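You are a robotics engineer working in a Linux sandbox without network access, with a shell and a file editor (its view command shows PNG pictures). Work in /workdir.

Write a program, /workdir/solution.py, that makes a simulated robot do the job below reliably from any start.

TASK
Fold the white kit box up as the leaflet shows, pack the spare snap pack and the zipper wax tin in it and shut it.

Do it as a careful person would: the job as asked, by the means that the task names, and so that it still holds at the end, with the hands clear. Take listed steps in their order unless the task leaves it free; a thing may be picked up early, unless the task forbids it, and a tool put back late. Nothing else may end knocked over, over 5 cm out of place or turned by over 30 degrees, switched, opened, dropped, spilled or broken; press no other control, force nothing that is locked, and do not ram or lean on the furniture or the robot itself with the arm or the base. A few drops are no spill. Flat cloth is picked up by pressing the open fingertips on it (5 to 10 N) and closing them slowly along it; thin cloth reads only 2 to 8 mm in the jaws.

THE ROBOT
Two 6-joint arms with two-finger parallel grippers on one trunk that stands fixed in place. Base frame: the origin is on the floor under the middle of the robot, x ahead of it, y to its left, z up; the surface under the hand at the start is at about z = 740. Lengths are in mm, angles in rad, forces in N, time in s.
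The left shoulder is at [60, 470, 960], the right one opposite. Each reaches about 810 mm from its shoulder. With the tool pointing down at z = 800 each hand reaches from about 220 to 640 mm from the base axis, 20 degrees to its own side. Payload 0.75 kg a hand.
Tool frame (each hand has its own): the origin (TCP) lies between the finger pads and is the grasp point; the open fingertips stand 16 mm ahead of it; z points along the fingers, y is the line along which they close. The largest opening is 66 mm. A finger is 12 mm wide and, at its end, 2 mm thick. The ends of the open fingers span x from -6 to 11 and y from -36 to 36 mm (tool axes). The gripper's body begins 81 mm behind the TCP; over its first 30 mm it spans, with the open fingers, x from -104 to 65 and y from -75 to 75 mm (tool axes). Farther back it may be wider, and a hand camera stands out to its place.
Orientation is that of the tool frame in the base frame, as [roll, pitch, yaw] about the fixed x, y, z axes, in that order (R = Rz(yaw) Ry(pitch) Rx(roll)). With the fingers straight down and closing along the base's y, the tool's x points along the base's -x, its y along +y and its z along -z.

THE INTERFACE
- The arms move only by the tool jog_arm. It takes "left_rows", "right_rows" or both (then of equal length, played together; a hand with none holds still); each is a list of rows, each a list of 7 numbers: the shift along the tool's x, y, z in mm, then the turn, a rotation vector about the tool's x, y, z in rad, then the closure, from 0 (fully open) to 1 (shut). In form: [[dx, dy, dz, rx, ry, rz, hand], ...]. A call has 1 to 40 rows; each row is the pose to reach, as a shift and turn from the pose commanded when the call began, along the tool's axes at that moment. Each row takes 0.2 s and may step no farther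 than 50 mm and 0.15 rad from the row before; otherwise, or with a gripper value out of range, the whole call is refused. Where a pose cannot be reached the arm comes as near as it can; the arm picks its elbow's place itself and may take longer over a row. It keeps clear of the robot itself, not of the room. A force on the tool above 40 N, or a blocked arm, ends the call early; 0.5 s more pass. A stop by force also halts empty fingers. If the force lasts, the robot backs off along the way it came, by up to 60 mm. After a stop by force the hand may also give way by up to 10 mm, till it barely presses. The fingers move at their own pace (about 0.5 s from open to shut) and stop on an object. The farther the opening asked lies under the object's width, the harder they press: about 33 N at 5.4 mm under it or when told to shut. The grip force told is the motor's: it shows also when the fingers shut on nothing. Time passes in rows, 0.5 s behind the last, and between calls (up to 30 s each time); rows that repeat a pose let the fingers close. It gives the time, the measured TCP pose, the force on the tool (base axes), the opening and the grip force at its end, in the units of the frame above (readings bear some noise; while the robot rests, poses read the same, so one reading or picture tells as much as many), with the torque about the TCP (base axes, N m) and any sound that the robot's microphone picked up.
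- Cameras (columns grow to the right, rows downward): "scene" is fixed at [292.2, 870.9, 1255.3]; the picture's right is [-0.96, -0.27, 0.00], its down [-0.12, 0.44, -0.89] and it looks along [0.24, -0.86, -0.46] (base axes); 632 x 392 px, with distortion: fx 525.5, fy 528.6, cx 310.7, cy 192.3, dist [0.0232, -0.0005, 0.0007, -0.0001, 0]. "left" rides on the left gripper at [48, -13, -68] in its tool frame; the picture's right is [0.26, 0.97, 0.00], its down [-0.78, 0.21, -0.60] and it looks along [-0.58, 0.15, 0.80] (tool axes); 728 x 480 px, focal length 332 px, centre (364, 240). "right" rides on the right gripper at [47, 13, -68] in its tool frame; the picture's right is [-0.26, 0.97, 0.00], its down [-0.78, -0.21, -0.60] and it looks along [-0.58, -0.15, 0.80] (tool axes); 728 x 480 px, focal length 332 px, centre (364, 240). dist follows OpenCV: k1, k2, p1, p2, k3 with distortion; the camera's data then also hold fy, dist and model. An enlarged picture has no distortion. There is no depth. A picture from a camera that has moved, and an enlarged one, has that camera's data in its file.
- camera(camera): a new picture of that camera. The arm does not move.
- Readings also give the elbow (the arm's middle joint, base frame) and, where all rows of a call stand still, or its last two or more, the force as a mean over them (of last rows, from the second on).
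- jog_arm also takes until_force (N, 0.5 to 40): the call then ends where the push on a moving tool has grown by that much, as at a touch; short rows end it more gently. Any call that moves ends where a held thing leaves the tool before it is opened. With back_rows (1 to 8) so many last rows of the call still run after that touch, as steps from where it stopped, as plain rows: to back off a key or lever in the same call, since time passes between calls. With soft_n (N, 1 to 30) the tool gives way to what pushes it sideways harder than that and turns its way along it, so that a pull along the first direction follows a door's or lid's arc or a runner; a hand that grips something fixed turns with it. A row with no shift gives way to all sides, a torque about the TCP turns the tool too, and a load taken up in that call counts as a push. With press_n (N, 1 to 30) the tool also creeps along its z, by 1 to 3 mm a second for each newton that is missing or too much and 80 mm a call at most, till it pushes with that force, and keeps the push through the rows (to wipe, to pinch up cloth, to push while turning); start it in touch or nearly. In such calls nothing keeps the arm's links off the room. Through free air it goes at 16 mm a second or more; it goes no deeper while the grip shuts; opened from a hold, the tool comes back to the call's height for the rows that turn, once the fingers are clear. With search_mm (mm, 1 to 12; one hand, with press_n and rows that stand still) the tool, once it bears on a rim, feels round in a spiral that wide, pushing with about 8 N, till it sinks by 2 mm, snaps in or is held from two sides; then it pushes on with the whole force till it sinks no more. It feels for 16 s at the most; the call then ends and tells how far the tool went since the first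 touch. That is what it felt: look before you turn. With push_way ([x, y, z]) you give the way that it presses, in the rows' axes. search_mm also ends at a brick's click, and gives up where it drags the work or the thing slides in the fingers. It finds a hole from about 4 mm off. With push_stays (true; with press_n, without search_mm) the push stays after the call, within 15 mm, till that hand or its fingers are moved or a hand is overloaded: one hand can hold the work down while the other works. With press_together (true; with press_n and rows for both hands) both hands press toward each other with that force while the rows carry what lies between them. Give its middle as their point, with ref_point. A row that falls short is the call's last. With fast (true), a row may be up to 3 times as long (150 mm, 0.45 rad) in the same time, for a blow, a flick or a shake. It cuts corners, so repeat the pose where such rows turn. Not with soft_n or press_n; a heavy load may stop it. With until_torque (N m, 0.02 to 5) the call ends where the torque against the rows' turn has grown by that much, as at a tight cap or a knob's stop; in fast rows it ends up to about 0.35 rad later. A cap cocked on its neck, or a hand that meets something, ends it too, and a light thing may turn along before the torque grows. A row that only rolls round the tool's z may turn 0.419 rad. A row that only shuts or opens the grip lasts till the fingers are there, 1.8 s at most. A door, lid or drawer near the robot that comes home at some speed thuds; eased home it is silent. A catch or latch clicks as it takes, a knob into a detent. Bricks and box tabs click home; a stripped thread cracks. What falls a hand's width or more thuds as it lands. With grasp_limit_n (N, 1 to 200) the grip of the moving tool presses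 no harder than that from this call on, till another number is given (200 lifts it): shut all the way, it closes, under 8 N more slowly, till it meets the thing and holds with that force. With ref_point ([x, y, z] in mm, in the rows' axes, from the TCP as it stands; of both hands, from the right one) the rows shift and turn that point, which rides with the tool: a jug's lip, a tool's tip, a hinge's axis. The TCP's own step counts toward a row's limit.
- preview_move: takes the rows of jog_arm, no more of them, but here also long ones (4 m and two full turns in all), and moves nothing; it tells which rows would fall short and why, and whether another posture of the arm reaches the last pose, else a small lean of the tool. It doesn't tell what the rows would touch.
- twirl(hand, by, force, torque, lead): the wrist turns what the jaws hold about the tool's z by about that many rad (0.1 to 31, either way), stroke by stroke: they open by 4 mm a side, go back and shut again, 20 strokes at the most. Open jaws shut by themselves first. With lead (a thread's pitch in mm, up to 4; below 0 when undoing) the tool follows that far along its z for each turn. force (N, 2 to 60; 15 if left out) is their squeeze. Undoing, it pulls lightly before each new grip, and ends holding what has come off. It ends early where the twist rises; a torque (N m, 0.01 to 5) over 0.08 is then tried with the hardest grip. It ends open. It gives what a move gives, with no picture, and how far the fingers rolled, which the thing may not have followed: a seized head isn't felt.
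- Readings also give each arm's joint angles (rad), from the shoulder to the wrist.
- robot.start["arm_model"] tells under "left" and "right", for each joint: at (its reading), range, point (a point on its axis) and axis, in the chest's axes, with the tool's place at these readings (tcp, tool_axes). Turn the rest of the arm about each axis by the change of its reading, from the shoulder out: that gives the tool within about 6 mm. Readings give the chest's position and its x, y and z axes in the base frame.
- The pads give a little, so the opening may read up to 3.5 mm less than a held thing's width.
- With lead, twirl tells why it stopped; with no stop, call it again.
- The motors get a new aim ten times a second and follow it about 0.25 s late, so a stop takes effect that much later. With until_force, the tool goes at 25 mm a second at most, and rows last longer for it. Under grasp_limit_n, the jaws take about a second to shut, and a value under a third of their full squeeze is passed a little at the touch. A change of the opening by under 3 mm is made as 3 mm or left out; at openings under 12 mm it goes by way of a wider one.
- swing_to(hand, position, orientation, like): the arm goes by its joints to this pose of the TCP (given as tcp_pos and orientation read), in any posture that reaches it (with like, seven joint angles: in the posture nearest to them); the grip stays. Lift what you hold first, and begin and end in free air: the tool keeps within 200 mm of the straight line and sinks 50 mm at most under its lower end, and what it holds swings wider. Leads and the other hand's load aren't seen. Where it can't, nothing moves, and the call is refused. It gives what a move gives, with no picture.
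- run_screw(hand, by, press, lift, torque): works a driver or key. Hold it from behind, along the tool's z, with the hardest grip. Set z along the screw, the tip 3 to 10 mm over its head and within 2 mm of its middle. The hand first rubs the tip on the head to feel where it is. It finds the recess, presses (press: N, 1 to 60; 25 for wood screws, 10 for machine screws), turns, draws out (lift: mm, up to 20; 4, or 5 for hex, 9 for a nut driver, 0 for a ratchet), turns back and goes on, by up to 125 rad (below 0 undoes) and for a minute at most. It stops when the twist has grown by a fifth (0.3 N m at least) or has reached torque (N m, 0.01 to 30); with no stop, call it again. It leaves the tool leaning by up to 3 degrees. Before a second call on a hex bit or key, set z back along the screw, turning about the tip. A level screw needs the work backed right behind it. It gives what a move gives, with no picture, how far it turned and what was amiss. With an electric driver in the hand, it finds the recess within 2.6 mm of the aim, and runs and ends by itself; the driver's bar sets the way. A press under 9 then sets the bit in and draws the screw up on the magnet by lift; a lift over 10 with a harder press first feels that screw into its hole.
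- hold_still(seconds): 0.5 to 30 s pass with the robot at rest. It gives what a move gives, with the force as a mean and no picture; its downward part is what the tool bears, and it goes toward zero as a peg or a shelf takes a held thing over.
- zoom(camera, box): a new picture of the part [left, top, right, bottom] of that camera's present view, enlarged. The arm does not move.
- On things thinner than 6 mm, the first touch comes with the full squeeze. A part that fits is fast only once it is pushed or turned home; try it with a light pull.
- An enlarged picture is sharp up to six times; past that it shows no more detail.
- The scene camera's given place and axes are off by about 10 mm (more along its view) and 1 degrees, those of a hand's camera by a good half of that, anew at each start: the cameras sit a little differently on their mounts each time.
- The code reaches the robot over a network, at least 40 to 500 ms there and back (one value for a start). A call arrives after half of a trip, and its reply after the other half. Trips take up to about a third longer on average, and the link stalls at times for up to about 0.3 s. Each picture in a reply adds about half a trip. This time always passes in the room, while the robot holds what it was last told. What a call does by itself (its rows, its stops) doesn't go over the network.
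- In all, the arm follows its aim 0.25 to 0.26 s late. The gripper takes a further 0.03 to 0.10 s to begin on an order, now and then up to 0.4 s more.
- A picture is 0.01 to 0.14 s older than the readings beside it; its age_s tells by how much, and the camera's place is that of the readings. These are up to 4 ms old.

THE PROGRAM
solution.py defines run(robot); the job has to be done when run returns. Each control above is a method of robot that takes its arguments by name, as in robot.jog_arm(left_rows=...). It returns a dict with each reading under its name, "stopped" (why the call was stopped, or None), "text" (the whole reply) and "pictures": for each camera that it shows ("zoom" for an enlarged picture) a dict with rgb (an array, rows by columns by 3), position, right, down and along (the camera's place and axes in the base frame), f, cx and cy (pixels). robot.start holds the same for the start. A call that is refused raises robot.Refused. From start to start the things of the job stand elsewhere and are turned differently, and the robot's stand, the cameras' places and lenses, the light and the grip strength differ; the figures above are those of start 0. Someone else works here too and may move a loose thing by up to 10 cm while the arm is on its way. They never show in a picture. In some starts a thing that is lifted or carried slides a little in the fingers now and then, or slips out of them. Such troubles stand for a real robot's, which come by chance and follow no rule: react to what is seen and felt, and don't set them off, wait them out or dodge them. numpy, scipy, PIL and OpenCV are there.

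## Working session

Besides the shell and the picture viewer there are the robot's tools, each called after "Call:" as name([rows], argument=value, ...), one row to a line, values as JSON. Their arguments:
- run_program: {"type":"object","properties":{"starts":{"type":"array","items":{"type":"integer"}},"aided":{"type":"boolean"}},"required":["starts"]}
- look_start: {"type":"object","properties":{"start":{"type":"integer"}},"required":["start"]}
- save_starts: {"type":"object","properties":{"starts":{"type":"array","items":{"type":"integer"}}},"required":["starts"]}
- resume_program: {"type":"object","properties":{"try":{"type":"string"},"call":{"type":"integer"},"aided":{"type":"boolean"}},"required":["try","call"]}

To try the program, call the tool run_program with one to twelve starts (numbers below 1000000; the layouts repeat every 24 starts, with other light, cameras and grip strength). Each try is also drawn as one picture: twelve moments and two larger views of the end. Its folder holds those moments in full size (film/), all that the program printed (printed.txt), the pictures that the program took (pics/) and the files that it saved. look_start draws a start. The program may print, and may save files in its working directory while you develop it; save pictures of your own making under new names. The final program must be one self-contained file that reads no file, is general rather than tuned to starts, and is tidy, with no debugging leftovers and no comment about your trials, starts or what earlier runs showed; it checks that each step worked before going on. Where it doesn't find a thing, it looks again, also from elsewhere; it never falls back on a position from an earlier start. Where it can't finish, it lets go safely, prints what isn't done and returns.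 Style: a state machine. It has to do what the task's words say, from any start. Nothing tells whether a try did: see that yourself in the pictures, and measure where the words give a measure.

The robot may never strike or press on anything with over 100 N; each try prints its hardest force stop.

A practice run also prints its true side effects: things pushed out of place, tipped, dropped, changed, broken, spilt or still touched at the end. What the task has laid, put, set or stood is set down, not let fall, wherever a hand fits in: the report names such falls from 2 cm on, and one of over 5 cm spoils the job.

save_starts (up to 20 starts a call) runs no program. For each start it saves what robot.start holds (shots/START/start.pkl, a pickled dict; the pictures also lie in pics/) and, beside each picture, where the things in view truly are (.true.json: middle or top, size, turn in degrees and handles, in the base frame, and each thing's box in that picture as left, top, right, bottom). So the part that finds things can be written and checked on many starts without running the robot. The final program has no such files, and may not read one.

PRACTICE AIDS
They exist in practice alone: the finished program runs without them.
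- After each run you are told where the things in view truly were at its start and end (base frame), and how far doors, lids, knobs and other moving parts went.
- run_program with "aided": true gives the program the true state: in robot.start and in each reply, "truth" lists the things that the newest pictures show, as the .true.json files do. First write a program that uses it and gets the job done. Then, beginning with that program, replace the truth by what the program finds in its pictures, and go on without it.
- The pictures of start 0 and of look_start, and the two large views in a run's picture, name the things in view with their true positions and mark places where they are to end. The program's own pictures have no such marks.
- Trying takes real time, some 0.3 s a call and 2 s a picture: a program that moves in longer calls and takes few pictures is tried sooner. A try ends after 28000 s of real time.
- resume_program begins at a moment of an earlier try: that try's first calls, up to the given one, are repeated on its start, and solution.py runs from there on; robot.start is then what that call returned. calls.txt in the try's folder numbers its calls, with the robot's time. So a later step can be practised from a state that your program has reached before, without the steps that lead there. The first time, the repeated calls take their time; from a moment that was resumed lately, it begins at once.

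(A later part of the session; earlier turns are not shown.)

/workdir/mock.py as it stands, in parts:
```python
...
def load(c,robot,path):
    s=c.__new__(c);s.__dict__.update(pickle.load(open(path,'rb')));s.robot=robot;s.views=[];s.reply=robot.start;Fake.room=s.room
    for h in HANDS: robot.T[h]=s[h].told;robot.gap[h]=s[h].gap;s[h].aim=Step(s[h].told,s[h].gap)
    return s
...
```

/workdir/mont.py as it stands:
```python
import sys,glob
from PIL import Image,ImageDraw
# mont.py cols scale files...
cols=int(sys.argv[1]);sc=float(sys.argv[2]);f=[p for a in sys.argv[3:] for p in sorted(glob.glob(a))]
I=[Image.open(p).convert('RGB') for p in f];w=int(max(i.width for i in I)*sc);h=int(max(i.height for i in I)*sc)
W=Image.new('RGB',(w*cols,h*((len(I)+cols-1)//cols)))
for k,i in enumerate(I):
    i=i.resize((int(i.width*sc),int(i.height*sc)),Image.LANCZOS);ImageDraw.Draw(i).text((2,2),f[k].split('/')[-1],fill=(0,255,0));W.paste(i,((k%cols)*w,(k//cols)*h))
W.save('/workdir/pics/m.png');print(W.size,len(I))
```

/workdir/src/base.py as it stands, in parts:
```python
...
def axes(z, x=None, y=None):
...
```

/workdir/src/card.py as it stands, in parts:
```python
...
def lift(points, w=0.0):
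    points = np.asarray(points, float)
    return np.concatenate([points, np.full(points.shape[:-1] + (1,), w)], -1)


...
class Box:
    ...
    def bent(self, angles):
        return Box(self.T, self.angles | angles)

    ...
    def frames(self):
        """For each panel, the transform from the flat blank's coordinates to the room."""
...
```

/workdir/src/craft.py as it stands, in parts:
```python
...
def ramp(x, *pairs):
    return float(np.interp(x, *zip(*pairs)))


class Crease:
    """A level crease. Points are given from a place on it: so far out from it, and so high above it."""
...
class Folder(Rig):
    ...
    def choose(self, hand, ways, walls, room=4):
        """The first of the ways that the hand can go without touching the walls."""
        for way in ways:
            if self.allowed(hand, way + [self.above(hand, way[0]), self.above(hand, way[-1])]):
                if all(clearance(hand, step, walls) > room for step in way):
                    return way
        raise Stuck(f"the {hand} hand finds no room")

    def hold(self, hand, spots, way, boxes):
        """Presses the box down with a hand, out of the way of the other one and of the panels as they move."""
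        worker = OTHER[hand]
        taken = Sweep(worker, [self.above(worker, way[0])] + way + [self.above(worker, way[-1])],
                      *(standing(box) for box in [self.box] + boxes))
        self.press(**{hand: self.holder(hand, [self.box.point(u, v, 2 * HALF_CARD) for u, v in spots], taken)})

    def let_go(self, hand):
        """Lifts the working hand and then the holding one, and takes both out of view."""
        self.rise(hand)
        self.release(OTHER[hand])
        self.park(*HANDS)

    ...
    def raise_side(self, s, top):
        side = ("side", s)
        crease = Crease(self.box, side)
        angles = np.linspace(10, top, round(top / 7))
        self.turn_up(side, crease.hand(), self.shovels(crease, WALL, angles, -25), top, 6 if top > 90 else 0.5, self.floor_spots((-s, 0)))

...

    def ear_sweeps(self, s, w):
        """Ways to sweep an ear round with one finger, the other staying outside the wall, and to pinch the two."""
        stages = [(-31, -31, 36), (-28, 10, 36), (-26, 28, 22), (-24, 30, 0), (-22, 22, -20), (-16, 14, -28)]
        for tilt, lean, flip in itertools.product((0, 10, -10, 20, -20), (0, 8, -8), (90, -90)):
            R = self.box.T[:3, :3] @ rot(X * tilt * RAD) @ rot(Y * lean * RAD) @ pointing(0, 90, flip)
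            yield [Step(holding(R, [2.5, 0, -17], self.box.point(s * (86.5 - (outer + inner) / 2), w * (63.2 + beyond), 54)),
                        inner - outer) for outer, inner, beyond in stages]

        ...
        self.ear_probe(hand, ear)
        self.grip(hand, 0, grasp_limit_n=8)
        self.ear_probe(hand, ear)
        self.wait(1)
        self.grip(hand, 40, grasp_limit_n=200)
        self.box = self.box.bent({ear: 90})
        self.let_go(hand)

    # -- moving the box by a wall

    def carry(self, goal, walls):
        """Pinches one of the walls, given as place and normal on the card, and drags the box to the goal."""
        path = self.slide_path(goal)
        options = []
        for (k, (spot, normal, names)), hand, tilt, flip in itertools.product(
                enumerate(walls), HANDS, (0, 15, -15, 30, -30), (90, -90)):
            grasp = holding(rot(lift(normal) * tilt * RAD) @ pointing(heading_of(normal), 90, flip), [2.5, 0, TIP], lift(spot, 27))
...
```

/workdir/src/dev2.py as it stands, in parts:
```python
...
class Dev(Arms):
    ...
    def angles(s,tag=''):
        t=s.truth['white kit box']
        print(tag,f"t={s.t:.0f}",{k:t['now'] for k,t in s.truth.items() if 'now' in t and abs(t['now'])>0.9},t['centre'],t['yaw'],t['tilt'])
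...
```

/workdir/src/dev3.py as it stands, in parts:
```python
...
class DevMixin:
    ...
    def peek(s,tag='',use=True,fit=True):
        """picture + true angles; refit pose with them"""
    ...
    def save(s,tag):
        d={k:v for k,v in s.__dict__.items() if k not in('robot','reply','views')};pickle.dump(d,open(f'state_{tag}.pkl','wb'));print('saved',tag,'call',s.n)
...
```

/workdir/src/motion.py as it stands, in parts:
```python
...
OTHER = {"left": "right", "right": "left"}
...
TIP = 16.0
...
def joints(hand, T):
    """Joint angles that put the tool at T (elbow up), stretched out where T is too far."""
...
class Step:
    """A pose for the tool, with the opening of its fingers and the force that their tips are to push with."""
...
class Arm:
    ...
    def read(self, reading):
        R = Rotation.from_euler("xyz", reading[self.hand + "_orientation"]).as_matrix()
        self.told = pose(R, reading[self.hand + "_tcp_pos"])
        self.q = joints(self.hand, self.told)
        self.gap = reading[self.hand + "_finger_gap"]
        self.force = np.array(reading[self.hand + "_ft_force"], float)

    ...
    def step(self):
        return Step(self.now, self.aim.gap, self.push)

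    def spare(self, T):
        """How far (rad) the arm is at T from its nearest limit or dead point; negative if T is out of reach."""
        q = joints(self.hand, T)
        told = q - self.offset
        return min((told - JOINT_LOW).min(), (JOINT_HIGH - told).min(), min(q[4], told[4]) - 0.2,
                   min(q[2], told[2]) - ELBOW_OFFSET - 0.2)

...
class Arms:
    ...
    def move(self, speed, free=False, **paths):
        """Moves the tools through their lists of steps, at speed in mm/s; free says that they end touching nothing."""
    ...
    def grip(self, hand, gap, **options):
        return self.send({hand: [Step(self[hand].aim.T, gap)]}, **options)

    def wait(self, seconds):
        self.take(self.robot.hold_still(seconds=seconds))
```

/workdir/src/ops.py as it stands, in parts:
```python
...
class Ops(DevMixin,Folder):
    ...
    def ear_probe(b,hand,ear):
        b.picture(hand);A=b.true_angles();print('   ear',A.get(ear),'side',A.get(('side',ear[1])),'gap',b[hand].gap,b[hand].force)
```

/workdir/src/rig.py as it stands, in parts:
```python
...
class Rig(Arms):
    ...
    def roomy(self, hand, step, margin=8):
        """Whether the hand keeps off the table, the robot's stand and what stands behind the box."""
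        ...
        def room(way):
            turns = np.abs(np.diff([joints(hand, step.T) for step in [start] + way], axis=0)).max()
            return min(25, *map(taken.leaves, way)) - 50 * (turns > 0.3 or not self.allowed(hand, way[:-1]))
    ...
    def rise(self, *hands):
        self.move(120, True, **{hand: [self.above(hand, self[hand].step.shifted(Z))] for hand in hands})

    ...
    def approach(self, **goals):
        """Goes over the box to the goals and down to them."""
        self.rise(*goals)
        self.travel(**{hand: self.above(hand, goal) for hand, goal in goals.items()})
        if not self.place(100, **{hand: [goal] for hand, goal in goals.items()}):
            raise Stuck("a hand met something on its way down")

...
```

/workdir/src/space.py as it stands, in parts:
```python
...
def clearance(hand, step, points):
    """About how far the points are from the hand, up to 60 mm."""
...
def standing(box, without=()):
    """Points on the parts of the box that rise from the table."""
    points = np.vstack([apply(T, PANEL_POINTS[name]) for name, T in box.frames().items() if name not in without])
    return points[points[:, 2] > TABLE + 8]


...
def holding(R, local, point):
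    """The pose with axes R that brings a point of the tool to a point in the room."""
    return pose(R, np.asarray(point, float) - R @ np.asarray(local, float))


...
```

```bash
cd /workdir; cat src/sight.py src/calib.py src/room.py src/dev3.py src/ops.py mock.py solution.py
```

```text
from motion import *
from card import *
from scipy.ndimage import map_coordinates
from scipy.optimize import least_squares
# ---8<---
# ---------------------------------------------------------------- pictures

MOUNT = {hand: pose(axes([-0.5766, e * 0.1527, 0.8026], x=[e * 0.256, 0.9666, 0]), [47.6, -e * 12.65, -67])
         for hand, e in zip(HANDS, (1, -1))}
FINGER_OUTLINE = np.array([[16.2, 9.2, -14], [8.15, 2, 16], [8.15, 0, 16], [-1.25, -0.2, 16], [-12.4, 3, -14]])


class View:
    """A picture without distortion. told is its camera's pose as the robot gave it, eye the best one known."""

    def __init__(self, picture, camera, tool=None):
        self.camera, self.tool = camera, tool
        self.focus = np.array([picture["f"], picture.get("fy", picture["f"])], float)
        self.centre = np.array([picture["cx"], picture["cy"]], float)
        self.rgb = np.asarray(picture["rgb"])
        if picture.get("dist") is not None:
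            lens = np.array([[self.focus[0], 0, self.centre[0]], [0, self.focus[1], self.centre[1]], [0, 0, 1]])
            self.rgb = cv2.undistort(self.rgb, lens, np.array(picture["dist"], float))
        R = Rotation.from_matrix(np.column_stack([picture["right"], picture["down"], picture["along"]])).as_matrix()
        self.eye = self.told = pose(R, picture["position"])
        self.size = np.array(self.rgb.shape[1::-1])
        self.smooth = cv2.GaussianBlur(self.rgb.astype("f4"), (0, 0), 0.8)
        self.white = np.percentile(self.smooth[..., 2], 92)
        dark = (self.smooth.max(-1) < 0.33 * self.white).astype("u1")
        self.hidden = cv2.dilate(cv2.morphologyEx(dark, cv2.MORPH_OPEN, np.ones((9, 9))), np.ones((9, 9)))

    def project(self, points):
        q = apply(inv(self.eye), points)
        return np.where(q[..., 2:] > 20, self.centre + self.focus * q[..., :2] / np.maximum(q[..., 2:], 20), -1e4)

    def holds(self, pixels, margin=3):
        return ((pixels > margin) & (pixels < self.size - 1 - margin)).all(-1)

    def colours(self, points):
        """The colours seen at a grid of points, and which of them lie in the picture."""
        pixels = self.project(points).astype("f4")
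        return cv2.remap(self.smooth, pixels[..., 0], pixels[..., 1], cv2.INTER_LINEAR), self.holds(pixels)


def grid(xs, ys, z):
    return lift(np.stack(np.meshgrid(xs, ys, indexing="ij"), -1), z)


def skew(v):
    return np.array([[0, -v[2], v[1]], [v[2], 0, -v[0]], [-v[1], v[0], 0]])


def spread(arm, mm, rad):
    """Covariance of a shift and turn about the origin, for a doubt of mm and rad about the point at arm."""
    carry = np.block([[np.eye(3), skew(arm)], [np.zeros((3, 3)), np.eye(3)]])
    return carry @ np.diag(np.r_[np.ones(3) * mm, np.ones(3) * rad] ** 2) @ carry.T


def nudged(T, step):
    return pose(rot(step[3:6]) @ T[:3, :3], T[:3, 3] + step[:3])


def offset(A, B):
    """The shift and turn that take pose B to pose A."""
    return np.r_[A[:3, 3] - B[:3, 3], rotvec(A[:3, :3] @ B[:3, :3].T)]


def find_edges(view, shade, points, along, outward, reach):
    """Looks across model edges, up to reach pixels, for the steepest fall of shade toward their outside.

    Gives where one was found, how many pixels off it is, and the pixels that a shift of each point is worth.
    """
    pixels = view.project(points)
    tangent = view.project(points + 0.1 * along) - pixels
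    normal = np.column_stack([tangent[:, 1], -tangent[:, 0]]) / (np.linalg.norm(tangent, axis=1)[:, None] + 1e-9)
    normal *= np.sign((normal * (view.project(points + 0.1 * outward) - pixels)).sum(1))[:, None]
    steps = np.arange(-reach - 2, reach + 2.1, 0.5)
    lines = (pixels[:, None] + normal[:, None] * steps[:, None]).transpose(2, 0, 1)[::-1]
    profile = map_coordinates(shade, lines, order=1, cval=np.nan)
    fall, steps = np.nan_to_num(profile[:, :-4] - profile[:, 4:]), steps[2:-2]
    rows = np.arange(len(points))
    best = np.argmax(fall * np.exp(-0.5 * (steps / (0.8 * reach)) ** 2), 1).clip(1, len(steps) - 2)
    for _ in range(2):
        best = (best - 1 + np.argmax([fall[rows, best + k] for k in (-1, 0, 1)], 0)).clip(1, len(steps) - 2)
    before, peak, after = (fall[rows, best + k] for k in (-1, 0, 1))
    off = steps[best] + 0.5 * (0.5 * (before - after) / np.minimum(before - 2 * peak + after, -1e-6)).clip(-1, 1)
    q = apply(inv(view.eye), points)
    depth = np.maximum(q[:, 2:], 20)
    worth = np.column_stack([normal, -(normal * q[:, :2]).sum(1) / depth[:, 0]]) * view.focus[0] / depth
    seen = view.holds(pixels) & np.isfinite(profile[:, len(steps) // 2 + 2])
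    return seen, seen & (peak > 0.11) & (before > 0) & (after > 0), off, worth @ view.eye[:3, :3].T


def robust_step(J, off, reach, prior, gone):
    """The step that best explains the offsets, given the prior information and the way gone so far."""
    step, noise = np.zeros(len(gone)), max(reach, 3) / 2
    for _ in range(8):
        weight = 1 / (1 + ((off - J @ step) / (0.4 * noise)) ** 2) ** 2 / noise ** 2
        information = J.T @ (J * weight[:, None])
        step = np.linalg.solve(information + prior, J.T @ (weight * off) - prior @ gone)
    return step, information


def edge_samples():
    """Points along all edges of the panels, as rows of panel index, u, v, direction and outward normal."""
    rows = []
    outlines = [(k, SIDES[name]) for k, name in enumerate(PANELS)]
    for k, (corners, lengths, along, normal) in outlines + [(0, sides_of(slot)) for slot in SLOTS]:
        for corner, length, t, n in zip(corners, lengths, along, normal):
            rows += [[k, *(corner + t * d), *t, *n] for d in np.arange(2, length - 1.9, 3.5)]
    return np.array(rows)


SAMPLES = edge_samples()
IN_SLOT = (SAMPLES[:, 0] == 0) & (np.abs(SAMPLES[:, 1:3]) < [66, 63]).all(1)


def outline_of(box, eye):
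    """Those edge points of the box behind which the eye sees something other than card."""
    frames = box.frames()
    owner = SAMPLES[:, 0].astype(int)
    T = np.array(list(frames.values()))[owner]
    facing = np.sign(((eye - T[:, :3, 3]) * T[:, :3, 2]).sum(1))

    def turned(vectors):
        return np.einsum("nij,nj->ni", T[:, :3, :2], vectors)
    points = turned(SAMPLES[:, 1:3]) + T[:, :3, 3] + T[:, :3, 2] * (HALF_CARD * facing)[:, None]
    along, outward = turned(SAMPLES[:, 3:5]), turned(SAMPLES[:, 5:7])
    beyond = [first_hit(frames, eye, points + d * outward) for d in (0.6, 2)]
    keep = (first_hit(frames, eye, points - outward) == owner) & (IN_SLOT | (beyond[0] < 0) & (beyond[1] < 0))
    return frames, owner[keep], points[keep], along[keep], outward[keep]


class Fit:
    """Fits the box to the edges in a view. doubt is the covariance of its pose, loose that of creases in degrees."""

    def __init__(self, view, box, doubt, loose=None, mm=25):
        loose = loose or {}
        prior = np.diag(np.r_[np.zeros(6), [(d * RAD) ** -2 for d in loose.values()]])
        prior[:6, :6] = np.linalg.inv(doubt)
        shade = np.where(view.hidden, np.nan, view.smooth[..., 2] / view.white)
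        moved = [[k for k, name in enumerate(PANELS) if name in carried_by(crease)] for crease in loose]
        gone = np.zeros(len(prior))
        reach = mm * view.focus[0] / np.linalg.norm(box.T[:3, 3] - view.eye[:3, 3])
        for reach in [reach * 0.72 ** k for k in range(12) if reach * 0.72 ** k > 3] + [3, 3]:
            frames, owner, points, along, outward = outline_of(box, view.eye[:3, 3])
            seen, found, off, worth = find_edges(view, shade, points, along, outward, reach)
            columns = [worth, np.cross(points - box.T[:3, 3], worth)]
            for crease, panels in zip(loose, moved):
                T, (_, point, axis, _) = frames[crease], PANELS[crease]
                swing = np.cross(T[:3, :2] @ axis, points - apply(T, lift(point)))
                columns.append(((worth * swing).sum(1) * np.isin(owner, panels))[:, None])
            step, self.information = robust_step(np.hstack(columns)[found], off[found], reach, prior, gone)
            gone += step
            box = Box(nudged(box.T, step), box.angles | {c: box.angles[c] + d / RAD for c, d in zip(loose, step[6:])})
        self.view, self.box, self.eye = view, box, view.eye
        self.matched = found & (np.abs(off) < 1.5)
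        self.owner, self.seen = owner, seen
        self.count, self.share = self.matched.sum(), self.matched.sum() / max(seen.sum(), 1)


def fit_fingers(views, gap):
    """Where a hand's fingers show up in its camera: the tool's pose as seen, and the information on it."""
    view = copy.copy(views[0])
    view.eye = MOUNT[view.camera]
    shade = -np.percentile([v.smooth.mean(-1) / v.white for v in views], 80, axis=0)
    points, along, outward = [], [], []
    for s in (-1, 1):
        corners = (FINGER_OUTLINE + Y * gap / 2) * [1, s, 1]
        for a, b in zip(corners, corners[1:]):
            for d in np.arange(1, np.linalg.norm(b - a) - 0.9, 1.2):
                points.append(a + unit(b - a) * d)
                along.append(unit(b - a))
                outward.append(unit(points[-1] - (corners[0] + corners[-1] + 2 * corners[2] + corners[3]) / 5))
    points, along, outward = map(np.array, (points, along, outward))
    T, gone, prior = np.eye(4), np.zeros(6), np.linalg.inv(spread(view.eye[:3, 3], 7, 0.007))
    for reach in (70, 55, 40, 28, 18, 12, 8, 5, 3, 3):
        seen, found, off, worth = find_edges(view, shade, apply(T, points), along, outward, reach)
        J = np.hstack([worth, np.cross(apply(T, points) - T[:3, 3], worth)])
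        step, information = robust_step(J[found], off[found], reach, prior, gone)
        T, gone = nudged(T, step), gone + step
    return T, information, (found & (np.abs(off) < 2)).mean()


def search_box(view, box):
    """Likely places of the box in a view, best first, by matching its shape to the table as seen from above."""
    cell, half = 5.0, 80
    xs, ys = np.arange(-250, 1100, cell), np.arange(-800, 900, cell)
    colours, seen = view.colours(grid(xs, ys, TABLE))
    pale = np.log(colours[..., 2] + 10) * 2 - np.log(colours[..., 0] + 10)
    pale = np.where(seen, pale - np.median(pale[seen]), 0).astype("f4")
    eye, found = view.eye[:3, 3], []
    for yaw in range(-180, 180, 6):
        card = np.zeros((2 * half + 1,) * 2, "u1")
        for name, T in Box.at(*box.T[:2, 3], yaw, box.angles).frames().items():
            corners = apply(T, lift(SIDES[name][0]))
            shadow = eye + (corners - eye) * ((TABLE - eye[2]) / (corners[:, 2:] - eye[2])) - box.T[:3, 3]
            cv2.fillConvexPoly(card, np.round(shadow[:, 1::-1] / cell + half).astype("i4"), 1)
        rim = cv2.dilate(card, np.ones((9, 9))) - card
        border = card - cv2.erode(card, np.ones((9, 9)))
        shape = 0.5 * card / card.sum() + 0.5 * border / border.sum() - rim / rim.sum()
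        score = cv2.matchTemplate(pale, shape.astype("f4"), cv2.TM_CCORR)
        i, j = np.unravel_index(score.argmax(), score.shape)
        found.append((score.max(), xs[i + half], ys[j + half], yaw))
    return [Box.at(*place, box.angles) for _, *place in sorted(found, reverse=True)]
from sight import *
# ---8<---
# ---------------------------------------------------------------- calibration

JOINT_DOUBT = np.array([0.018, 0.018, 0.022, 0.04, 0.04, 0.04])
MOUNT_DOUBT = np.array([6, 6, 6, 0.006, 0.006, 0.006])
SCENE_DOUBT = np.array([12, 12, 12, 0.018, 0.018, 0.018])
PLACE_DOUBT = np.array([300, 300, 60])


def whitener(information, extra):
    weak = np.diag([1e-4] * 3 + [1.0] * 3)
    return np.linalg.cholesky(np.linalg.inv(np.linalg.inv(information[:6, :6] + weak) + extra)).T


class Calibration:
    """Finds the joints' offsets and the cameras' true places from views of the flat blank and of the fingers."""

    def __init__(self, scene):
        self.scene = scene.told
        self.doubt = np.concatenate([JOINT_DOUBT, MOUNT_DOUBT] * 2 + [SCENE_DOUBT])
        self.errors = np.zeros(30)
        self.fits, self.fingers = [], {}

    def offsets(self, hand, errors=None):
        """The errors of a hand's joint readings and of its camera's mount."""
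        errors = self.errors if errors is None else errors
        return errors[:24].reshape(2, 2, 6)[HANDS.index(hand)]

    def eye(self, view, errors=None):
        errors = self.errors if errors is None else errors
        if view.camera == "scene":
            return nudged(self.scene, errors[24:30]) @ inv(self.scene) @ view.told
        joint, mount = self.offsets(view.camera, errors)
        return forward(view.camera, view.tool + joint) @ nudged(MOUNT[view.camera], mount)

    def solve(self, box):
        """Uses the fits, which all show the blank lying near the given place, and gives its true place."""
        weights = [whitener(fit.information, spread(fit.eye[:3, 3] - fit.box.T[:3, 3], 0.8, 0.003)
                            * (0.02 if fit.view.camera == "scene" else 1)) for fit in self.fits]
        fingers = [(hand, T, whitener(information, spread(np.zeros(3), 0.5, 0.02)))
                   for hand, (T, information) in self.fingers.items()]
        guess = np.r_[box.T[:2, 3], box.yaw]

        def misfit(x):
            errors, T = x[:30] * self.doubt, Box.at(*(guess + x[30:] * PLACE_DOUBT)).T
            parts = [x]
            for fit, W in zip(self.fits, weights):
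                parts.append(W @ offset(fit.eye @ inv(self.eye(fit.view, errors)) @ T, fit.box.T))
            for hand, seen, W in fingers:
                parts.append(W @ offset(MOUNT[hand] @ inv(nudged(MOUNT[hand], self.offsets(hand, errors)[1])), seen))
            return np.concatenate(parts)
        x = least_squares(misfit, np.r_[self.errors / self.doubt, np.zeros(3)], method="lm").x
        result = least_squares(misfit, x, loss="soft_l1", f_scale=2, max_nfev=6)
        self.errors = result.x[:30] * self.doubt
        self.misfits = np.linalg.norm(result.fun[33:].reshape(-1, 6), axis=1)
        return Box.at(*(guess + result.x[30:] * PLACE_DOUBT))
from space import *
from scipy import ndimage
# ---8<---
# ---------------------------------------------------------------- the table

class Room:
    """The free strip of the table, between its near edge and whatever stands at its back."""

    def __init__(self, view, box):
        cell = 3.0
        points = grid(np.arange(0, 950, cell), np.arange(-520, 700, cell), TABLE)
        colours, seen = view.colours(points)
        flat = apply(inv(box.T), points)
        card = np.any([within(name, flat, 6) for name in PANELS], 0)
        logs = np.log(colours + 8)
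        look = np.stack([logs[..., 0] - logs[..., 2], logs[..., 0] - logs[..., 1], logs.mean(-1)], -1)
        around = ndimage.binary_dilation(card, iterations=14) & ~card & seen
        unlike = look - np.median(look[around], 0)
        wood = np.exp(-0.5 * ((unlike / [0.14, 0.08, 0.4]) ** 2).sum(-1))
        middle = box.point(0, 50)[:2]
        usable = seen & ~card & (np.linalg.norm(points[..., :2] - middle, axis=-1) < 450)
        best = -np.inf
        for angle in np.arange(-70, 70.1, 1.0) * RAD:
            inward = np.array([math.cos(angle), math.sin(angle)])
            bins = (((points[usable][:, :2] - middle) @ inward + 450) / cell).astype(int)
            count = np.bincount(bins, minlength=300)
            mean = np.bincount(bins, wood[usable], 300) / np.maximum(count, 40)
            rise = sum(np.roll(mean, -k) - np.roll(mean, k + 1) for k in (0, 0, 1, 1, 2, 3, 5, 8))[50:140]
            if rise.max() > best:
                best, self.inward = rise.max(), inward
                self.edge = middle @ inward + (rise.argmax() + 50) * cell - 450
        depth = self.depth(points)
        pale = seen & ~card & (unlike[..., 0] < -0.25) & (unlike[..., 2] > -0.15) & (depth > self.depth(middle))
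        pale = ndimage.binary_opening(pale, np.ones((3, 3))) & (np.linalg.norm(points[..., :2] - middle, axis=-1) < 420)
        labels, _ = ndimage.label(pale)
        large = np.bincount(labels.ravel())[labels] * cell ** 2 > 5000
        self.back = np.percentile(depth[pale & large], 0.1) if (pale & large).any() else 400.0

    def depth(self, points):
        """How far in from the table's edge the points lie."""
        return np.asarray(points)[..., :2] @ self.inward - self.edge
from rig import *
from dev import extra
import pickle,time,os
np.set_printoptions(precision=1,suppress=True,linewidth=200)
NAMES={'front':'front wall','top':'wall top','inner':'inner wall','back':'back wall','lid':'lid','flap':'lid flap'}
for s,n in ((-1,'left'),(1,'right')):
    NAMES['side',s]=n+' side';NAMES['wing',s]=n+' lid wing';NAMES['ear',s,-1]=n+' front ear';NAMES['ear',s,1]=n+' back ear'
def short(k): return k if isinstance(k,str) else k[0][0]+''.join('-+'[x>0] for x in k[1:])
class DevMixin:
    truth=None;t=0;n=0;views=None;mock=False
    def take(s,r):
        super().take(r)
        if s.truth is None: s.truth={};s.views=[];s.n=-1
        s.t=r.get('time_s',s.t);s.n+=1
        for t in r.get('truth') or []: s.truth[t['name'].replace('white kit box ','')]=t
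        e=[l for l in extra(r) if l.strip()] if 'text' in r else []
        if e and 'time_s' in r and len(r.get('pictures') or [])<2: print('  !',s.n,[l[:160] for l in e])
        return r
    def true_angles(s): return {k:float(s.truth[n]['now']) for k,n in NAMES.items() if n in s.truth}
    def peek(s,tag='',use=True,fit=True):
        """picture + true angles; refit pose with them"""
        view=s.close_up(np.vstack([s.box.corners(),s.box.point(0,0,110)]));A=s.true_angles()
        if use and not s.mock: s.box=s.box.bent(A)
        o=''
        if fit and not s.mock:
            f=Fit(view,s.box.bent(A),np.diag([20,20,.3,.002,.002,.1])**2,None,20)
            if f.share<.45:
                g=search_box(s.picture('scene'),s.box.bent(A))[0];view=s.close_up(g.corners());f2=Fit(view,g,np.diag([20,20,.3,.002,.002,.1])**2,None,20);print('  searched',f.share,f2.share);f=max(f,f2,key=lambda f:f.share)
            d=offset(f.box.T,s.box.T)[[0,1,5]]/[1,1,RAD];s.box=Box(f.box.level().T,s.box.angles);o=f'moved {d} fit {f.share:.2f}'
        print(f'{tag} #{s.n} t={s.t:.0f}',' '.join(f'{short(k)}={v:.0f}' for k,v in A.items() if abs(v)>.9),o,'tilt',s.truth['white kit box']['tilt'])
        if not s.mock: pickle.dump(dict(tag=tag,view={k:v for k,v in view.__dict__.items() if k not in('smooth','hidden')},box=s.box.bent(A),hands={h:s[h].step for h in HANDS},n=s.n),open('peeks.pkl','ab'))
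        return A
    def err(s,h,step,tag=''):
        print('   ',tag,h,'err',s[h].tip-tip_of(step.T),'F',s[h].force,'gap',s[h].gap)
    def save(s,tag):
        d={k:v for k,v in s.__dict__.items() if k not in('robot','reply','views')};pickle.dump(d,open(f'state_{tag}.pkl','wb'));print('saved',tag,'call',s.n)
    @classmethod
    def load(c,robot,path):
        s=c.__new__(c);s.__dict__.update(pickle.load(open(path,'rb')));s.robot=robot;s.views=[];s.reply=robot.start;return s
class Dev(DevMixin,Rig): pass
from dev3 import *
from craft import *
class Ops(DevMixin,Folder):
    def bring(b,goal,tol=10):
        for i in range(6):
            goal=b.kept_on_table(goal);d=offset(goal.T,b.box.T)
            if abs(d[:2]@b.room.inward)<tol and np.linalg.norm(d[:2])<30 and abs(d[5])<.08: break
            b.slide(goal);b.peek('slid')
        print('#at',b.box.T[:2,3],round(b.box.yaw),'depth',round(b.room.depth(b.box.T[:3,3])))
    def press(b,force=HOLD,**steps):
        if len(steps)==1:
            for h,st in steps.items(): print('#holder',h,apply(inv(b.box.T),tip_of(st.T))[:2].round(),'pitch',round(math.asin(-st.T[2,2])/RAD))
        super().press(force,**steps)
    def choose(b,hand,ways,walls,room=4):
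        w=super().choose(hand,ways,walls,room);R=w[0].T[:3,:3]
        print('#way',hand,'heading',round(heading_of(R[:,2])),'pitch',round(math.asin(-R[2,2])/RAD),'cam',R[:,0],tip_of(w[0].T).round());return w
    def ear_probe(b,hand,ear):
        b.picture(hand);A=b.true_angles();print('   ear',A.get(ear),'side',A.get(('side',ear[1])),'gap',b[hand].gap,b[hand].force)
"""kinematic dry run: python mock.py start   (pictures are those of the start; Dev.mock=True; calibrate is skipped)"""
import sys,pickle,json,glob,runpy,copy; sys.path.insert(0,'/workdir/src')
from dev3 import *
import dev3,rig
class Refused(Exception):pass
class Fake:
    Refused=Refused
    def __init__(s,n):
        d=pickle.load(open(f'/workdir/shots/{n}/start.pkl','rb'));s.pics=d['pictures']
        s.truth=json.load(open(glob.glob(f'/workdir/shots/{n}/pics/*scene*.true.json')[0]))['things']
        s.T={h:pose(Rotation.from_euler('xyz',d[h+'_orientation']).as_matrix(),d[h+'_tcp_pos']) for h in HANDS};s.gap={h:66. for h in HANDS};s.t=0;s.n=0
        s.start=dict(s.rep(),pictures=s.pics)
    def rep(s):
        r=dict(time_s=s.t,stopped=None,text='',truth=s.truth,pictures={})
        for h in HANDS:
            r.update({h+'_tcp_pos':s.T[h][:3,3].tolist(),h+'_orientation':Rotation.from_matrix(s.T[h][:3,:3]).as_euler('xyz').tolist(),h+'_finger_gap':s.gap[h],h+'_ft_force':[0,0,0],h+'_finger_force':0})
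        return r
    def jog_arm(s,left_rows=None,right_rows=None,**k):
        rows={h:r for h,r in zip(HANDS,(left_rows,right_rows)) if r};T0=dict(s.T);s.n+=1;warn={}
        N=len(next(iter(rows.values())));assert 1<=N<=40
        for i in range(N):
            for h,r in rows.items():
                T=T0[h]@pose(rot(r[i][3:6]),r[i][:3]);D=inv(s.T[h])@T;assert 0<=r[i][6]<=1
                assert np.linalg.norm(D[:3,3])<=50 and np.linalg.norm(rotvec(D[:3,:3]))<=.15
                q0=joints(h,s.T[h]);s.T[h]=T;s.gap[h]=66*(1-r[i][6]);q=joints(h,T)
                if (q<JOINT_LOW).any() or (q>JOINT_HIGH).any() or np.abs(forward(h,q)-T).max()>.5 or np.abs(q-q0).max()>.6: warn[h+' limit']=q.round(2).tolist()
                if q[4]<.12: warn[h+' singular']=q.round(2).tolist()
                p=hand_points(h,Step(T,s.gap[h]))
                if ((p[:,0]<182)&(p[:,2]<836)).any(): warn[h+' stand']=1
                if hasattr(Fake,'room') and Fake.room.depth(p).max()>Fake.room.back: warn[h+' back']=round(Fake.room.depth(p).max()-Fake.room.back)
            g=clearance('left',Step(s.T['left'],s.gap['left']),hand_points('right',Step(s.T['right'],s.gap['right'])))
            if g<warn.get('hands',5): warn['hands']=round(g,1)
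        s.t+=N*.2+.5
        key=tuple(sorted(warn))
        if warn and key!=getattr(s,'last',None):
            import traceback;print('WARN call',s.n,warn,[f.name for f in traceback.extract_stack()[-7:-2]])
        if warn or s.n>getattr(s,'lastn',0)+3: s.last=key
        if warn: s.lastn=s.n
        return s.rep()
    def hold_still(s,seconds): s.t+=seconds;s.n+=1;return s.rep()
    def camera(s,camera): s.n+=1;return dict(stopped=None,text='taken',truth=s.truth,pictures={camera:s.pics[camera]})
    def zoom(s,camera,box): s.n+=1;return dict(stopped=None,text='taken',truth=s.truth,pictures={'zoom':s.pics[camera]})
import motion;motion.trailing=lambda h,T:(np.zeros(6),np.zeros(6));motion.STIFFNESS=motion.STIFFNESS*1e6
DevMixin.mock=True;DevMixin.save=lambda s,t:None
def load(c,robot,path):
    s=c.__new__(c);s.__dict__.update(pickle.load(open(path,'rb')));s.robot=robot;s.views=[];s.reply=robot.start;Fake.room=s.room
    for h in HANDS: robot.T[h]=s[h].told;robot.gap[h]=s[h].gap;s[h].aim=Step(s[h].told,s[h].gap)
    return s
DevMixin.load=classmethod(load)
import builtins;P=builtins.print
builtins.print=lambda *x,**k:P(*x,**k) if 'file' in k or '-v' in sys.argv or (x and str(x[0]).startswith(('WARN','#'))) else None
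for n in [int(a) for a in sys.argv[1:] if a!='-v'] or [20]:
    def calibrate(s):
        s.scene=View(s.robot.start['pictures']['scene'],'scene');s.calibration=Calibration(s.scene);s.calibration.misfits=0
        s.box=Box(pickle.load(open('/workdir/scenes.pkl','rb'))[n][1]);s.room=Fake.room=pickle.load(open('/workdir/rooms.pkl','rb'))[n];s.park(*HANDS)
        for h in HANDS:
            for st in s.viewpoints(h,4): s.travel(**{h:st})
            s.park(h)
    Rig.calibrate=calibrate
    F=Fake(n);t=time.time()
    try: runpy.run_path('/workdir/solution.py')['run'](F);P(n,'ok',F.n,'calls',round(F.t),'s; cpu',round(time.time()-t))
    except Stuck as e: P(n,'STUCK',e)
import sys; sys.path.insert(0,'/workdir/src')
from ops import *
def run(robot):
    b=Ops.load(robot,'/workdir/runs/039_start15/state_A.pkl')
    b.raise_side(1,136);b.peek()
    b.raise_side(-1,52);b.peek();b.save('S')
    b.carry(b.station(392-b.room.edge,0,0),b.side_grasps(1));b.peek('carried')
    b.finish_side(-1,'left');b.peek();b.save('B')
    for w in (1,-1):
        for s in (1,-1): b.fold_ear(s,w);b.peek()
    b.save('E')
```

```bash
cd /workdir; ls runs | tail -20; ls runs/040_start15 runs/040_start15/pics | head -80; cat runs/040_start15/printed.txt | tail -60; ls pics
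```

```text
027_start20
027_start3
027_start7
028_start16
028_start20
028_start3
028_start7
029_start20
030_start20
031_start20
032_start20
033_start20
034_start20
035_start20
036_start20
037_start20
038_start15
038_start20
039_start15
040_start15
runs/040_start15:
calls.txt
film
film.png
peeks.pkl
pics
printed.txt
solution.py
state_B.pkl
state_E.pkl
state_S.pkl

runs/040_start15/pics:
078_zoom.json
078_zoom.png
101_zoom.json
101_zoom.png
125_zoom.json
125_zoom.png
138_zoom.json
138_zoom.png
160_zoom.json
160_zoom.png
175_left.json
175_left.png
177_left.json
177_left.png
179_left.json
179_left.png
188_zoom.json
188_zoom.png
202_left.json
202_left.png
204_left.json
204_left.png
206_left.json
206_left.png
214_zoom.json
214_zoom.png
227_right.json
227_right.png
229_right.json
229_right.png
232_right.json
232_right.png
241_zoom.json
241_zoom.png
253_right.json
253_right.png
255_right.json
255_right.png
257_right.json
257_right.png
266_zoom.json
266_zoom.png
#way right heading 108 pitch 45 cam [-1.  -0.2  0.1] [242. -90. 779.]
#holder left [-20. -10.] pitch 58
 #79 t=164 s+=77 moved [0.5 3.9 0.5] fit 0.72 tilt 0
#way left heading -103 pitch 53 cam [-1.   0.   0.1] [243. 164. 775.]
#holder right [15. -8.] pitch 85
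 #100 t=195 s-=24 s+=77 moved [-1.3 -1.6  0.3] fit 0.65 tilt 0
saved S call 100
carried #111 t=215 s-=24 s+=77 moved [ 7.1 -1.3 -1.1] fit 0.93 tilt 0
#way left heading -1 pitch 85 cam [ 0.  1. -0.] [283.  43. 766.]
#holder right [ 25. -11.] pitch 50
 #130 t=253 s-=78 s+=77 moved [-2.3 -4.   0.2] fit 0.92 tilt 0
saved B call 130
#way left heading -1 pitch 82 cam [ 0.  1. -0.] [521.  89. 761.]
#holder right [-19. -12.] pitch 66
   ear 1.4 side 117.2 gap 30.4 [-9.4 11.3  0.8]
   ear 1.4 side 109.4 gap 12.2 [ 12.4 -11.5  -2.8]
   ear 1.4 side 100.5 gap 0.0 [-2.   3.4 -3.6]
 #155 t=299 s-=78 s+=77 e++=1 moved [-7.8  2.9 -0.4] fit 0.94 tilt 0
#way left heading -1 pitch 90 cam [ 0.  1. -0.] [274.  97. 761.]
#holder right [ 25. -10.] pitch 66
   ear -1.3 side 120.7 gap 30.2 [-6.4  8.5  2.8]
   ear -1.3 side 108.3 gap 12.2 [-4.   5.2  2. ]
   ear -1.3 side 103.6 gap 0.9 [-1.4  1.   2.1]
 #180 t=332 s-=78 e--=-1 e-+=-1 s+=77 e++=1 moved [ 2.8 -5.4 -1.6] fit 0.90 tilt 0
#way right heading -3 pitch 90 cam [ 0.1  1.  -0. ] [ 504. -115.  761.]
#holder left [-19.  12.] pitch 75
   ear 0.5 side 112.5 gap 29.9 [ -8.3 -12.2   1. ]
   ear 0.5 side 107.4 gap 11.6 [ -9.  -11.3   1.3]
   ear 0.5 side 101.3 gap 0.0 [ -9.7 -11.2   1.5]
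 #204 t=376 s-=78 e--=-1 e-+=-1 s+=77 moved [-8.2  0.3 -0.5] fit 0.91 tilt 0
#way right heading -3 pitch 90 cam [ 0.1  1.  -0. ] [ 260. -102.  761.]
#holder left [21.  9.] pitch 75
   ear 0.2 side 112.6 gap 30.2 [-4.4 -7.9  1.3]
   ear 0.2 side 103.2 gap 12.2 [-3.5 -6.6  2.1]
   ear 0.2 side 98.2 gap 0.6 [-3.4 -6.3  2.2]
 #227 t=420 s-=78 e-+=-1 s+=77 moved [9.4 7.6 3.1] fit 0.94 tilt 0
saved E call 227
all0.png
all1.png
m.png
m1.png
z.png
```

```bash
cd /workdir; python mont.py 3 0.7 runs/040_start15/pics/175_left.png runs/040_start15/pics/177_left.png runs/040_start15/pics/179_left.png runs/040_start15/pics/227_right.png runs/040_start15/pics/229_right.png runs/040_start15/pics/160_zoom.png
```

```text
(1527, 672) 6
```

View /workdir/pics/m.png

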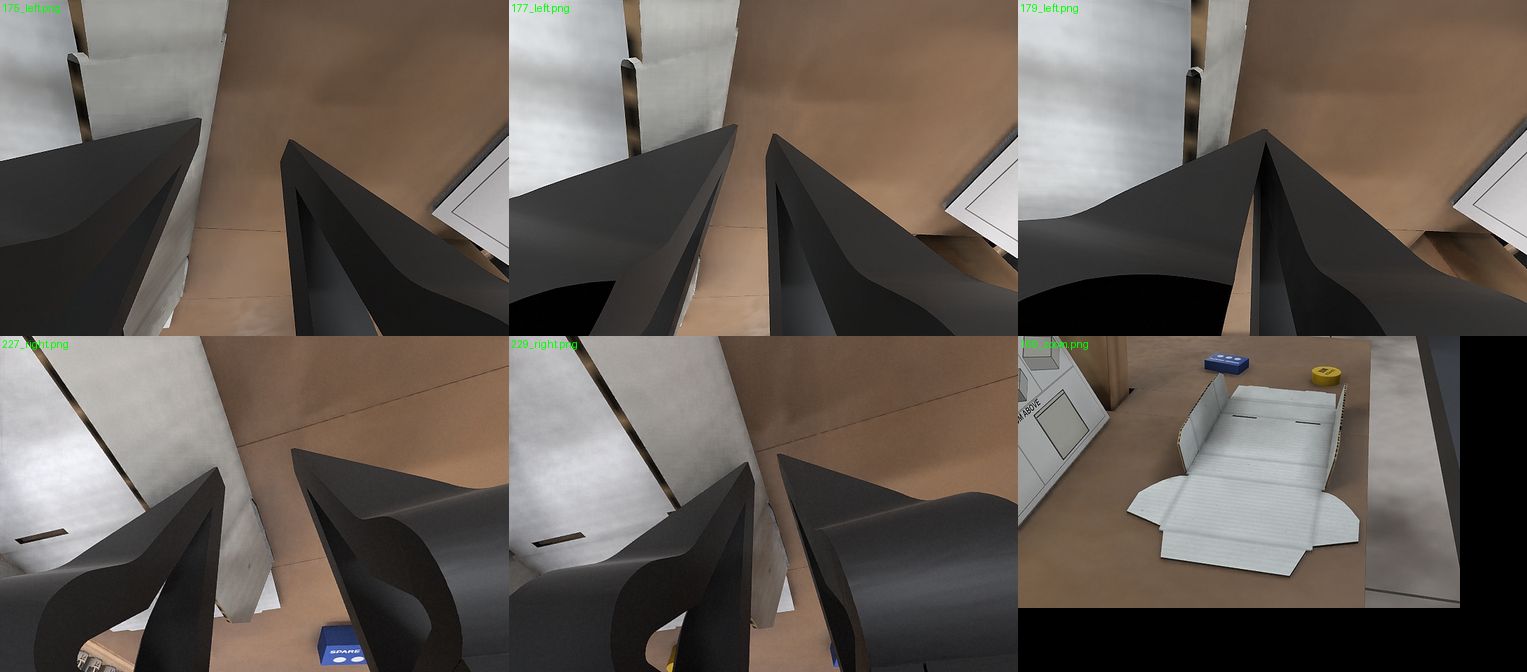

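```bash
cd /workdir; python - <<'E'
import re
s=open('src/craft.py').read()
a=s.index('    def ear_sweeps');b=s.index('    # -- moving the box by a wall')
new='''    def twists(self, name, edge, inward, places, bends):
        """Ways to hold a panel by its faces, at one of the places on its edge, and turn it with the hand."""
        for place, tilt, flip in itertools.product(places, (0, 12, -12, 25, -25), (1, -1)):
            grasp = holding(rot(Z * tilt * RAD) @ axes(lift(inward), y=flip * Z), [2.5, 0, TIP], lift(place) + 16 * lift(inward))
            yield [Step(self.box.bent(angles).frames()[name] @ grasp, 36.0) for angles in bends]

    def fold_ears(self, w, top=165):
        hand = "left" if self.box.T[1, 1] * w > 0 else "right"
        ways = {}
        for s in (1, -1):
            side, ear = ("side", s), ("ear", s, w)
            bends = [{ear: angle, side: ramp(angle, (0, self.box.angles[side]), (60, 84))} for angle in np.linspace(0, top, 23)]
            ways[ear] = self.choose(hand, self.twists(ear, None, (-s, 0), [(s * 139.7, w * 101)], bends), standing(self.box, [side, ear]))
        spots = [(u, 45 - w * v) for v in (165, 190, 140) for u in (0, -40, 40)]
        self.hold(OTHER[hand], spots, sum(ways.values(), []), [])
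        for ear, way in ways.items():
            self.approach(**{hand: way[0]})
            self.grip(hand, 0)
            self.ear_probe(hand, ear)
            for part in (way[1:9],way[9:17],way[17:20],way[20:]):
                self.move(90, **{hand: [Step(step.T, 0.0) for step in part]})
                self.ear_probe(hand, ear)
            self.wait(4)
            self.move(90, **{hand: [Step(step.T, 0.0) for step in way[:11:-1]]})
            self.grip(hand, 24)
            self.box = self.box.bent({ear: 90})
            self.rise(hand)
        self.let_go(hand)

'''
open('src/craft.py','w').write(s[:a]+new+s[b:])
E
cat > solution.py <<'E'
import sys; sys.path.insert(0,'/workdir/src')
from ops import *
def run(robot):
    b=Ops.load(robot,'/workdir/runs/040_start15/state_B.pkl')
    for w in (1,-1): b.fold_ears(w);b.peek()
    b.save('E')
E
python mock.py 15
```

```text
15 STUCK the left hand finds no room
```

```bash
cd /workdir; cat > t10.py <<'E'
import sys; sys.path.insert(0,'/workdir/src')
from ops import *
class R: start={}
b=Ops.load(R,'/workdir/runs/040_start15/state_B.pkl')
print(b.box.T[:3,3],b.room.edge,b.room.back)
for w in (1,-1):
  hand='left' if w>0 else 'right'
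  for s in (1,-1):
    side, ear = ("side", s), ("ear", s, w)
    bends = [{ear: angle, side: ramp(angle, (0, b.box.angles[side]), (60, 84))} for angle in np.linspace(0, 165, 23)]
    for way in b.twists(ear,None,(-s,0),[(s*139.7,w*101)],bends):
        print(w,s,round(min(b[hand].spare(x.T) for x in way),2),all(b.roomy(hand,x) for x in way),round(min(clearance(hand,x,standing(b.box,[side,ear])) for x in way)),np.round(joints(hand,way[0].T),2).tolist(),np.round(joints(hand,way[-1].T),2).tolist())
E
python t10.py
```

```text
[396.9  -5.3 740. ] 261.66761908287685 365.33238091712315
1 1 -0.2 True 52 [-0.66, 1.33, 0.2, -0.14, 1.8, -2.23] [-0.8, 1.32, 0.2, -0.07, 1.7, 1.04]
1 1 -0.2 True 52 [-0.67, 1.33, 0.2, -0.14, 1.8, 0.9] [-0.79, 1.32, 0.2, -0.07, 1.7, -2.09]
1 1 -0.2 True 44 [-0.6, 1.07, 0.73, -0.3, 1.42, -2.12] [-0.86, 1.33, 0.2, 0.1, 1.8, 1.01]
1 1 -0.2 True 41 [-0.61, 1.09, 0.7, -0.3, 1.44, 1.01] [-0.85, 1.33, 0.2, 0.1, 1.8, -2.12]
1 1 -0.2 True 57 [-0.72, 1.34, 0.2, 0.02, 1.92, -2.24] [-0.74, 1.33, 0.2, -0.26, 1.6, 1.09]
1 1 -0.2 True 55 [-0.72, 1.34, 0.2, 0.01, 1.91, 0.89] [-0.73, 1.33, 0.2, -0.26, 1.6, -2.04]
1 1 -0.2 True 32 [-0.53, 0.96, 1.01, -0.53, 1.19, -1.93] [-0.92, 1.35, 0.2, 0.28, 1.91, 1.0]
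1 1 -0.2 True 22 [-0.54, 0.97, 0.99, -0.53, 1.2, 1.19] [-0.91, 1.35, 0.2, 0.29, 1.91, -2.13]
1 1 -0.2 True 45 [-0.77, 1.36, 0.2, 0.19, 2.04, -2.23] [-0.67, 1.12, 0.66, -0.48, 1.29, 1.28]
1 1 -0.2 False 26 [-0.78, 1.36, 0.2, 0.18, 2.04, 0.9] [-0.66, 1.11, 0.69, -0.49, 1.28, -1.85]
1 -1 -0.14 True 52 [-1.08, 0.52, 1.78, 0.28, 0.75, 0.31] [-1.09, 0.72, 1.38, 0.11, 0.99, -2.96]
1 -1 0.12 True 52 [-1.08, 0.51, 1.8, 0.28, 0.74, -2.83] [-1.09, 0.74, 1.35, 0.11, 1.01, 0.18]
1 -1 -0.13 True 55 [-1.13, 0.64, 1.59, 0.33, 1.04, 0.25] [-1.06, 0.61, 1.61, 0.06, 0.66, -2.91]
1 -1 0.06 True 56 [-1.12, 0.62, 1.61, 0.33, 1.03, -2.89] [-1.07, 0.62, 1.59, 0.06, 0.67, 0.23]
1 -1 -0.13 True 43 [-1.03, 0.44, 1.95, 0.15, 0.46, 0.46] [-1.11, 0.88, 1.09, 0.14, 1.34, -2.98]
1 -1 0.25 True 45 [-1.02, 0.44, 1.97, 0.14, 0.45, -2.67] [-1.11, 0.9, 1.05, 0.14, 1.35, 0.17]
1 -1 -0.09 False 26 [-1.16, 0.79, 1.35, 0.37, 1.35, 0.23] [-1.03, 0.54, 1.83, -0.14, 0.3, -2.7]
1 -1 0.04 True 46 [-1.16, 0.77, 1.38, 0.37, 1.34, -2.91] [-1.03, 0.55, 1.81, -0.13, 0.32, 0.43]
1 -1 -0.11 True 33 [-0.95, 0.4, 2.11, -0.57, 0.18, 1.23] [-1.12, 1.14, 0.62, 0.18, 1.77, -2.96]
1 -1 -0.02 True 32 [-0.94, 0.4, 2.12, -0.63, 0.18, -1.85] [-1.12, 1.18, 0.54, 0.18, 1.81, 0.19]
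-1 1 -0.2 True 52 [0.65, 1.22, 0.42, 0.14, 1.69, -0.9] [0.78, 1.32, 0.2, 0.08, 1.7, 2.11]
-1 1 -0.2 True 52 [0.64, 1.18, 0.49, 0.14, 1.65, 2.23] [0.79, 1.32, 0.2, 0.08, 1.7, -1.02]
-1 1 -0.2 True 55 [0.71, 1.34, 0.2, -0.01, 1.92, -0.87] [0.71, 1.16, 0.54, 0.26, 1.43, 2.01]
-1 1 -0.2 True 57 [0.7, 1.34, 0.2, -0.01, 1.92, 2.26] [0.72, 1.18, 0.49, 0.26, 1.45, -1.11]
-1 1 -0.2 True 42 [0.59, 1.01, 0.84, 0.31, 1.36, -1.02] [0.84, 1.33, 0.2, -0.1, 1.8, 2.14]
-1 1 -0.2 True 44 [0.58, 1.0, 0.87, 0.31, 1.35, 2.11] [0.85, 1.33, 0.2, -0.1, 1.8, -1.0]
-1 1 -0.2 False 26 [0.76, 1.36, 0.2, -0.18, 2.04, -0.89] [0.64, 1.04, 0.83, 0.5, 1.21, 1.83]
-1 1 -0.2 True 45 [0.76, 1.36, 0.2, -0.18, 2.04, 2.25] [0.65, 1.05, 0.81, 0.5, 1.22, -1.3]
-1 1 -0.2 True 22 [0.52, 0.91, 1.09, 0.54, 1.15, -1.21] [0.9, 1.35, 0.2, -0.28, 1.92, 2.15]
-1 1 -0.2 True 32 [0.52, 0.91, 1.11, 0.54, 1.14, 1.92] [0.9, 1.35, 0.2, -0.28, 1.91, -0.99]
-1 -1 0.19 True 52 [1.08, 0.5, 1.84, -0.28, 0.73, 2.87] [1.08, 0.72, 1.39, -0.11, 0.99, -0.15]
-1 -1 -0.05 True 52 [1.08, 0.51, 1.82, -0.28, 0.74, -0.27] [1.08, 0.7, 1.42, -0.11, 0.98, 2.99]
-1 -1 0.22 True 45 [1.02, 0.42, 2.0, -0.17, 0.43, 2.73] [1.1, 0.87, 1.1, -0.14, 1.33, -0.14]
-1 -1 -0.05 True 43 [1.03, 0.43, 1.99, -0.17, 0.45, -0.4] [1.1, 0.85, 1.14, -0.14, 1.32, 3.0]
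-1 -1 0.14 True 56 [1.12, 0.6, 1.64, -0.33, 1.02, 2.92] [1.06, 0.6, 1.63, -0.07, 0.66, -0.19]
-1 -1 -0.06 True 55 [1.13, 0.62, 1.62, -0.33, 1.03, -0.22] [1.06, 0.59, 1.65, -0.07, 0.64, 2.95]
-1 -1 -0.07 True 32 [0.94, 0.38, 2.16, 0.61, 0.15, 1.89] [1.11, 1.12, 0.65, -0.17, 1.76, -0.16]
-1 -1 -0.06 True 33 [0.95, 0.39, 2.14, 0.55, 0.16, -1.17] [1.11, 1.09, 0.71, -0.17, 1.73, 2.99]
-1 -1 0.06 True 46 [1.16, 0.75, 1.41, -0.36, 1.33, 2.94] [1.03, 0.53, 1.84, 0.09, 0.3, -0.36]
-1 -1 -0.06 False 26 [1.16, 0.77, 1.39, -0.36, 1.34, -0.2] [1.03, 0.53, 1.86, 0.1, 0.28, 2.77]
```

```bash
cd /workdir
python - <<'E'
s=open('src/craft.py').read()
a=s.index('    def twists');b=s.index('    # -- moving the box by a wall')
new='''    def twists(self, name, inward, place, bends):
        """Ways to hold a panel by its faces at a place on its edge, and turn it with the hand."""
        for tilt, flip in itertools.product((0, 12, -12, 25, -25), (1, -1)):
            grasp = holding(rot(Z * tilt * RAD) @ axes(lift(inward), y=flip * Z), [2.5, 0, TIP], lift(place) + 16 * lift(inward))
            yield [Step(self.box.bent(angles).frames()[name] @ grasp, 36.0) for angles in bends]

    def fold_ears(self, s, top=165):
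        side = ("side", s)
        hand, ways = Crease(self.box, side).hand(), {}
        for w in (1, -1):
            ear = ("ear", s, w)
            bends = [{ear: angle, side: ramp(angle, (0, self.box.angles[side]), (60, 84))} for angle in np.linspace(0, top, 23)]
            ways[ear] = self.choose(hand, self.twists(ear, (-s, 0), (s * 139.7, w * 101), bends), standing(self.box, [side, ear]))
        spots = [(-s * u, v) for u, v in ((60, 150), (100, 195), (60, 220))]
        self.hold(OTHER[hand], spots, sum(ways.values(), []), [])
        for ear, way in ways.items():
            self.approach(**{hand: way[0]})
            self.grip(hand, 0)
            self.ear_probe(hand, ear)
            for part in (way[1:9],way[9:17],way[17:20],way[20:]):
                self.move(90, **{hand: [Step(step.T, 0.0) for step in part]})
                self.ear_probe(hand, ear)
            self.wait(4)
            self.move(90, **{hand: [Step(step.T, 0.0) for step in way[:11:-1]]})
            self.grip(hand, 24)
            self.box = self.box.bent({ear: 90})
            self.rise(hand)
        self.let_go(hand)

'''
open('src/craft.py','w').write(s[:a]+new+s[b:])
E
cat > solution.py <<'E'
import sys; sys.path.insert(0,'/workdir/src')
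from ops import *
def run(robot):
    b=Ops.load(robot,'/workdir/runs/039_start15/state_A.pkl')
    for s in (1,-1): b.raise_side(s,136);b.peek()
    b.save('S')
    for s in (1,-1): b.fold_ears(s);b.peek()
    b.save('E')
E
python mock.py 15
```

```text
#way right heading 108 pitch 45 cam [-1.  -0.2  0.1] [242. -90. 779.]
#holder left [-20. -10.] pitch 58
#way left heading -103 pitch 53 cam [-1.   0.   0.1] [243. 161. 775.]
#holder right [19. 12.] pitch 58
#way right heading 93 pitch 74 cam [-1.  -0.1  0. ] [420. -49. 777.]
15 STUCK the right hand finds no room
```

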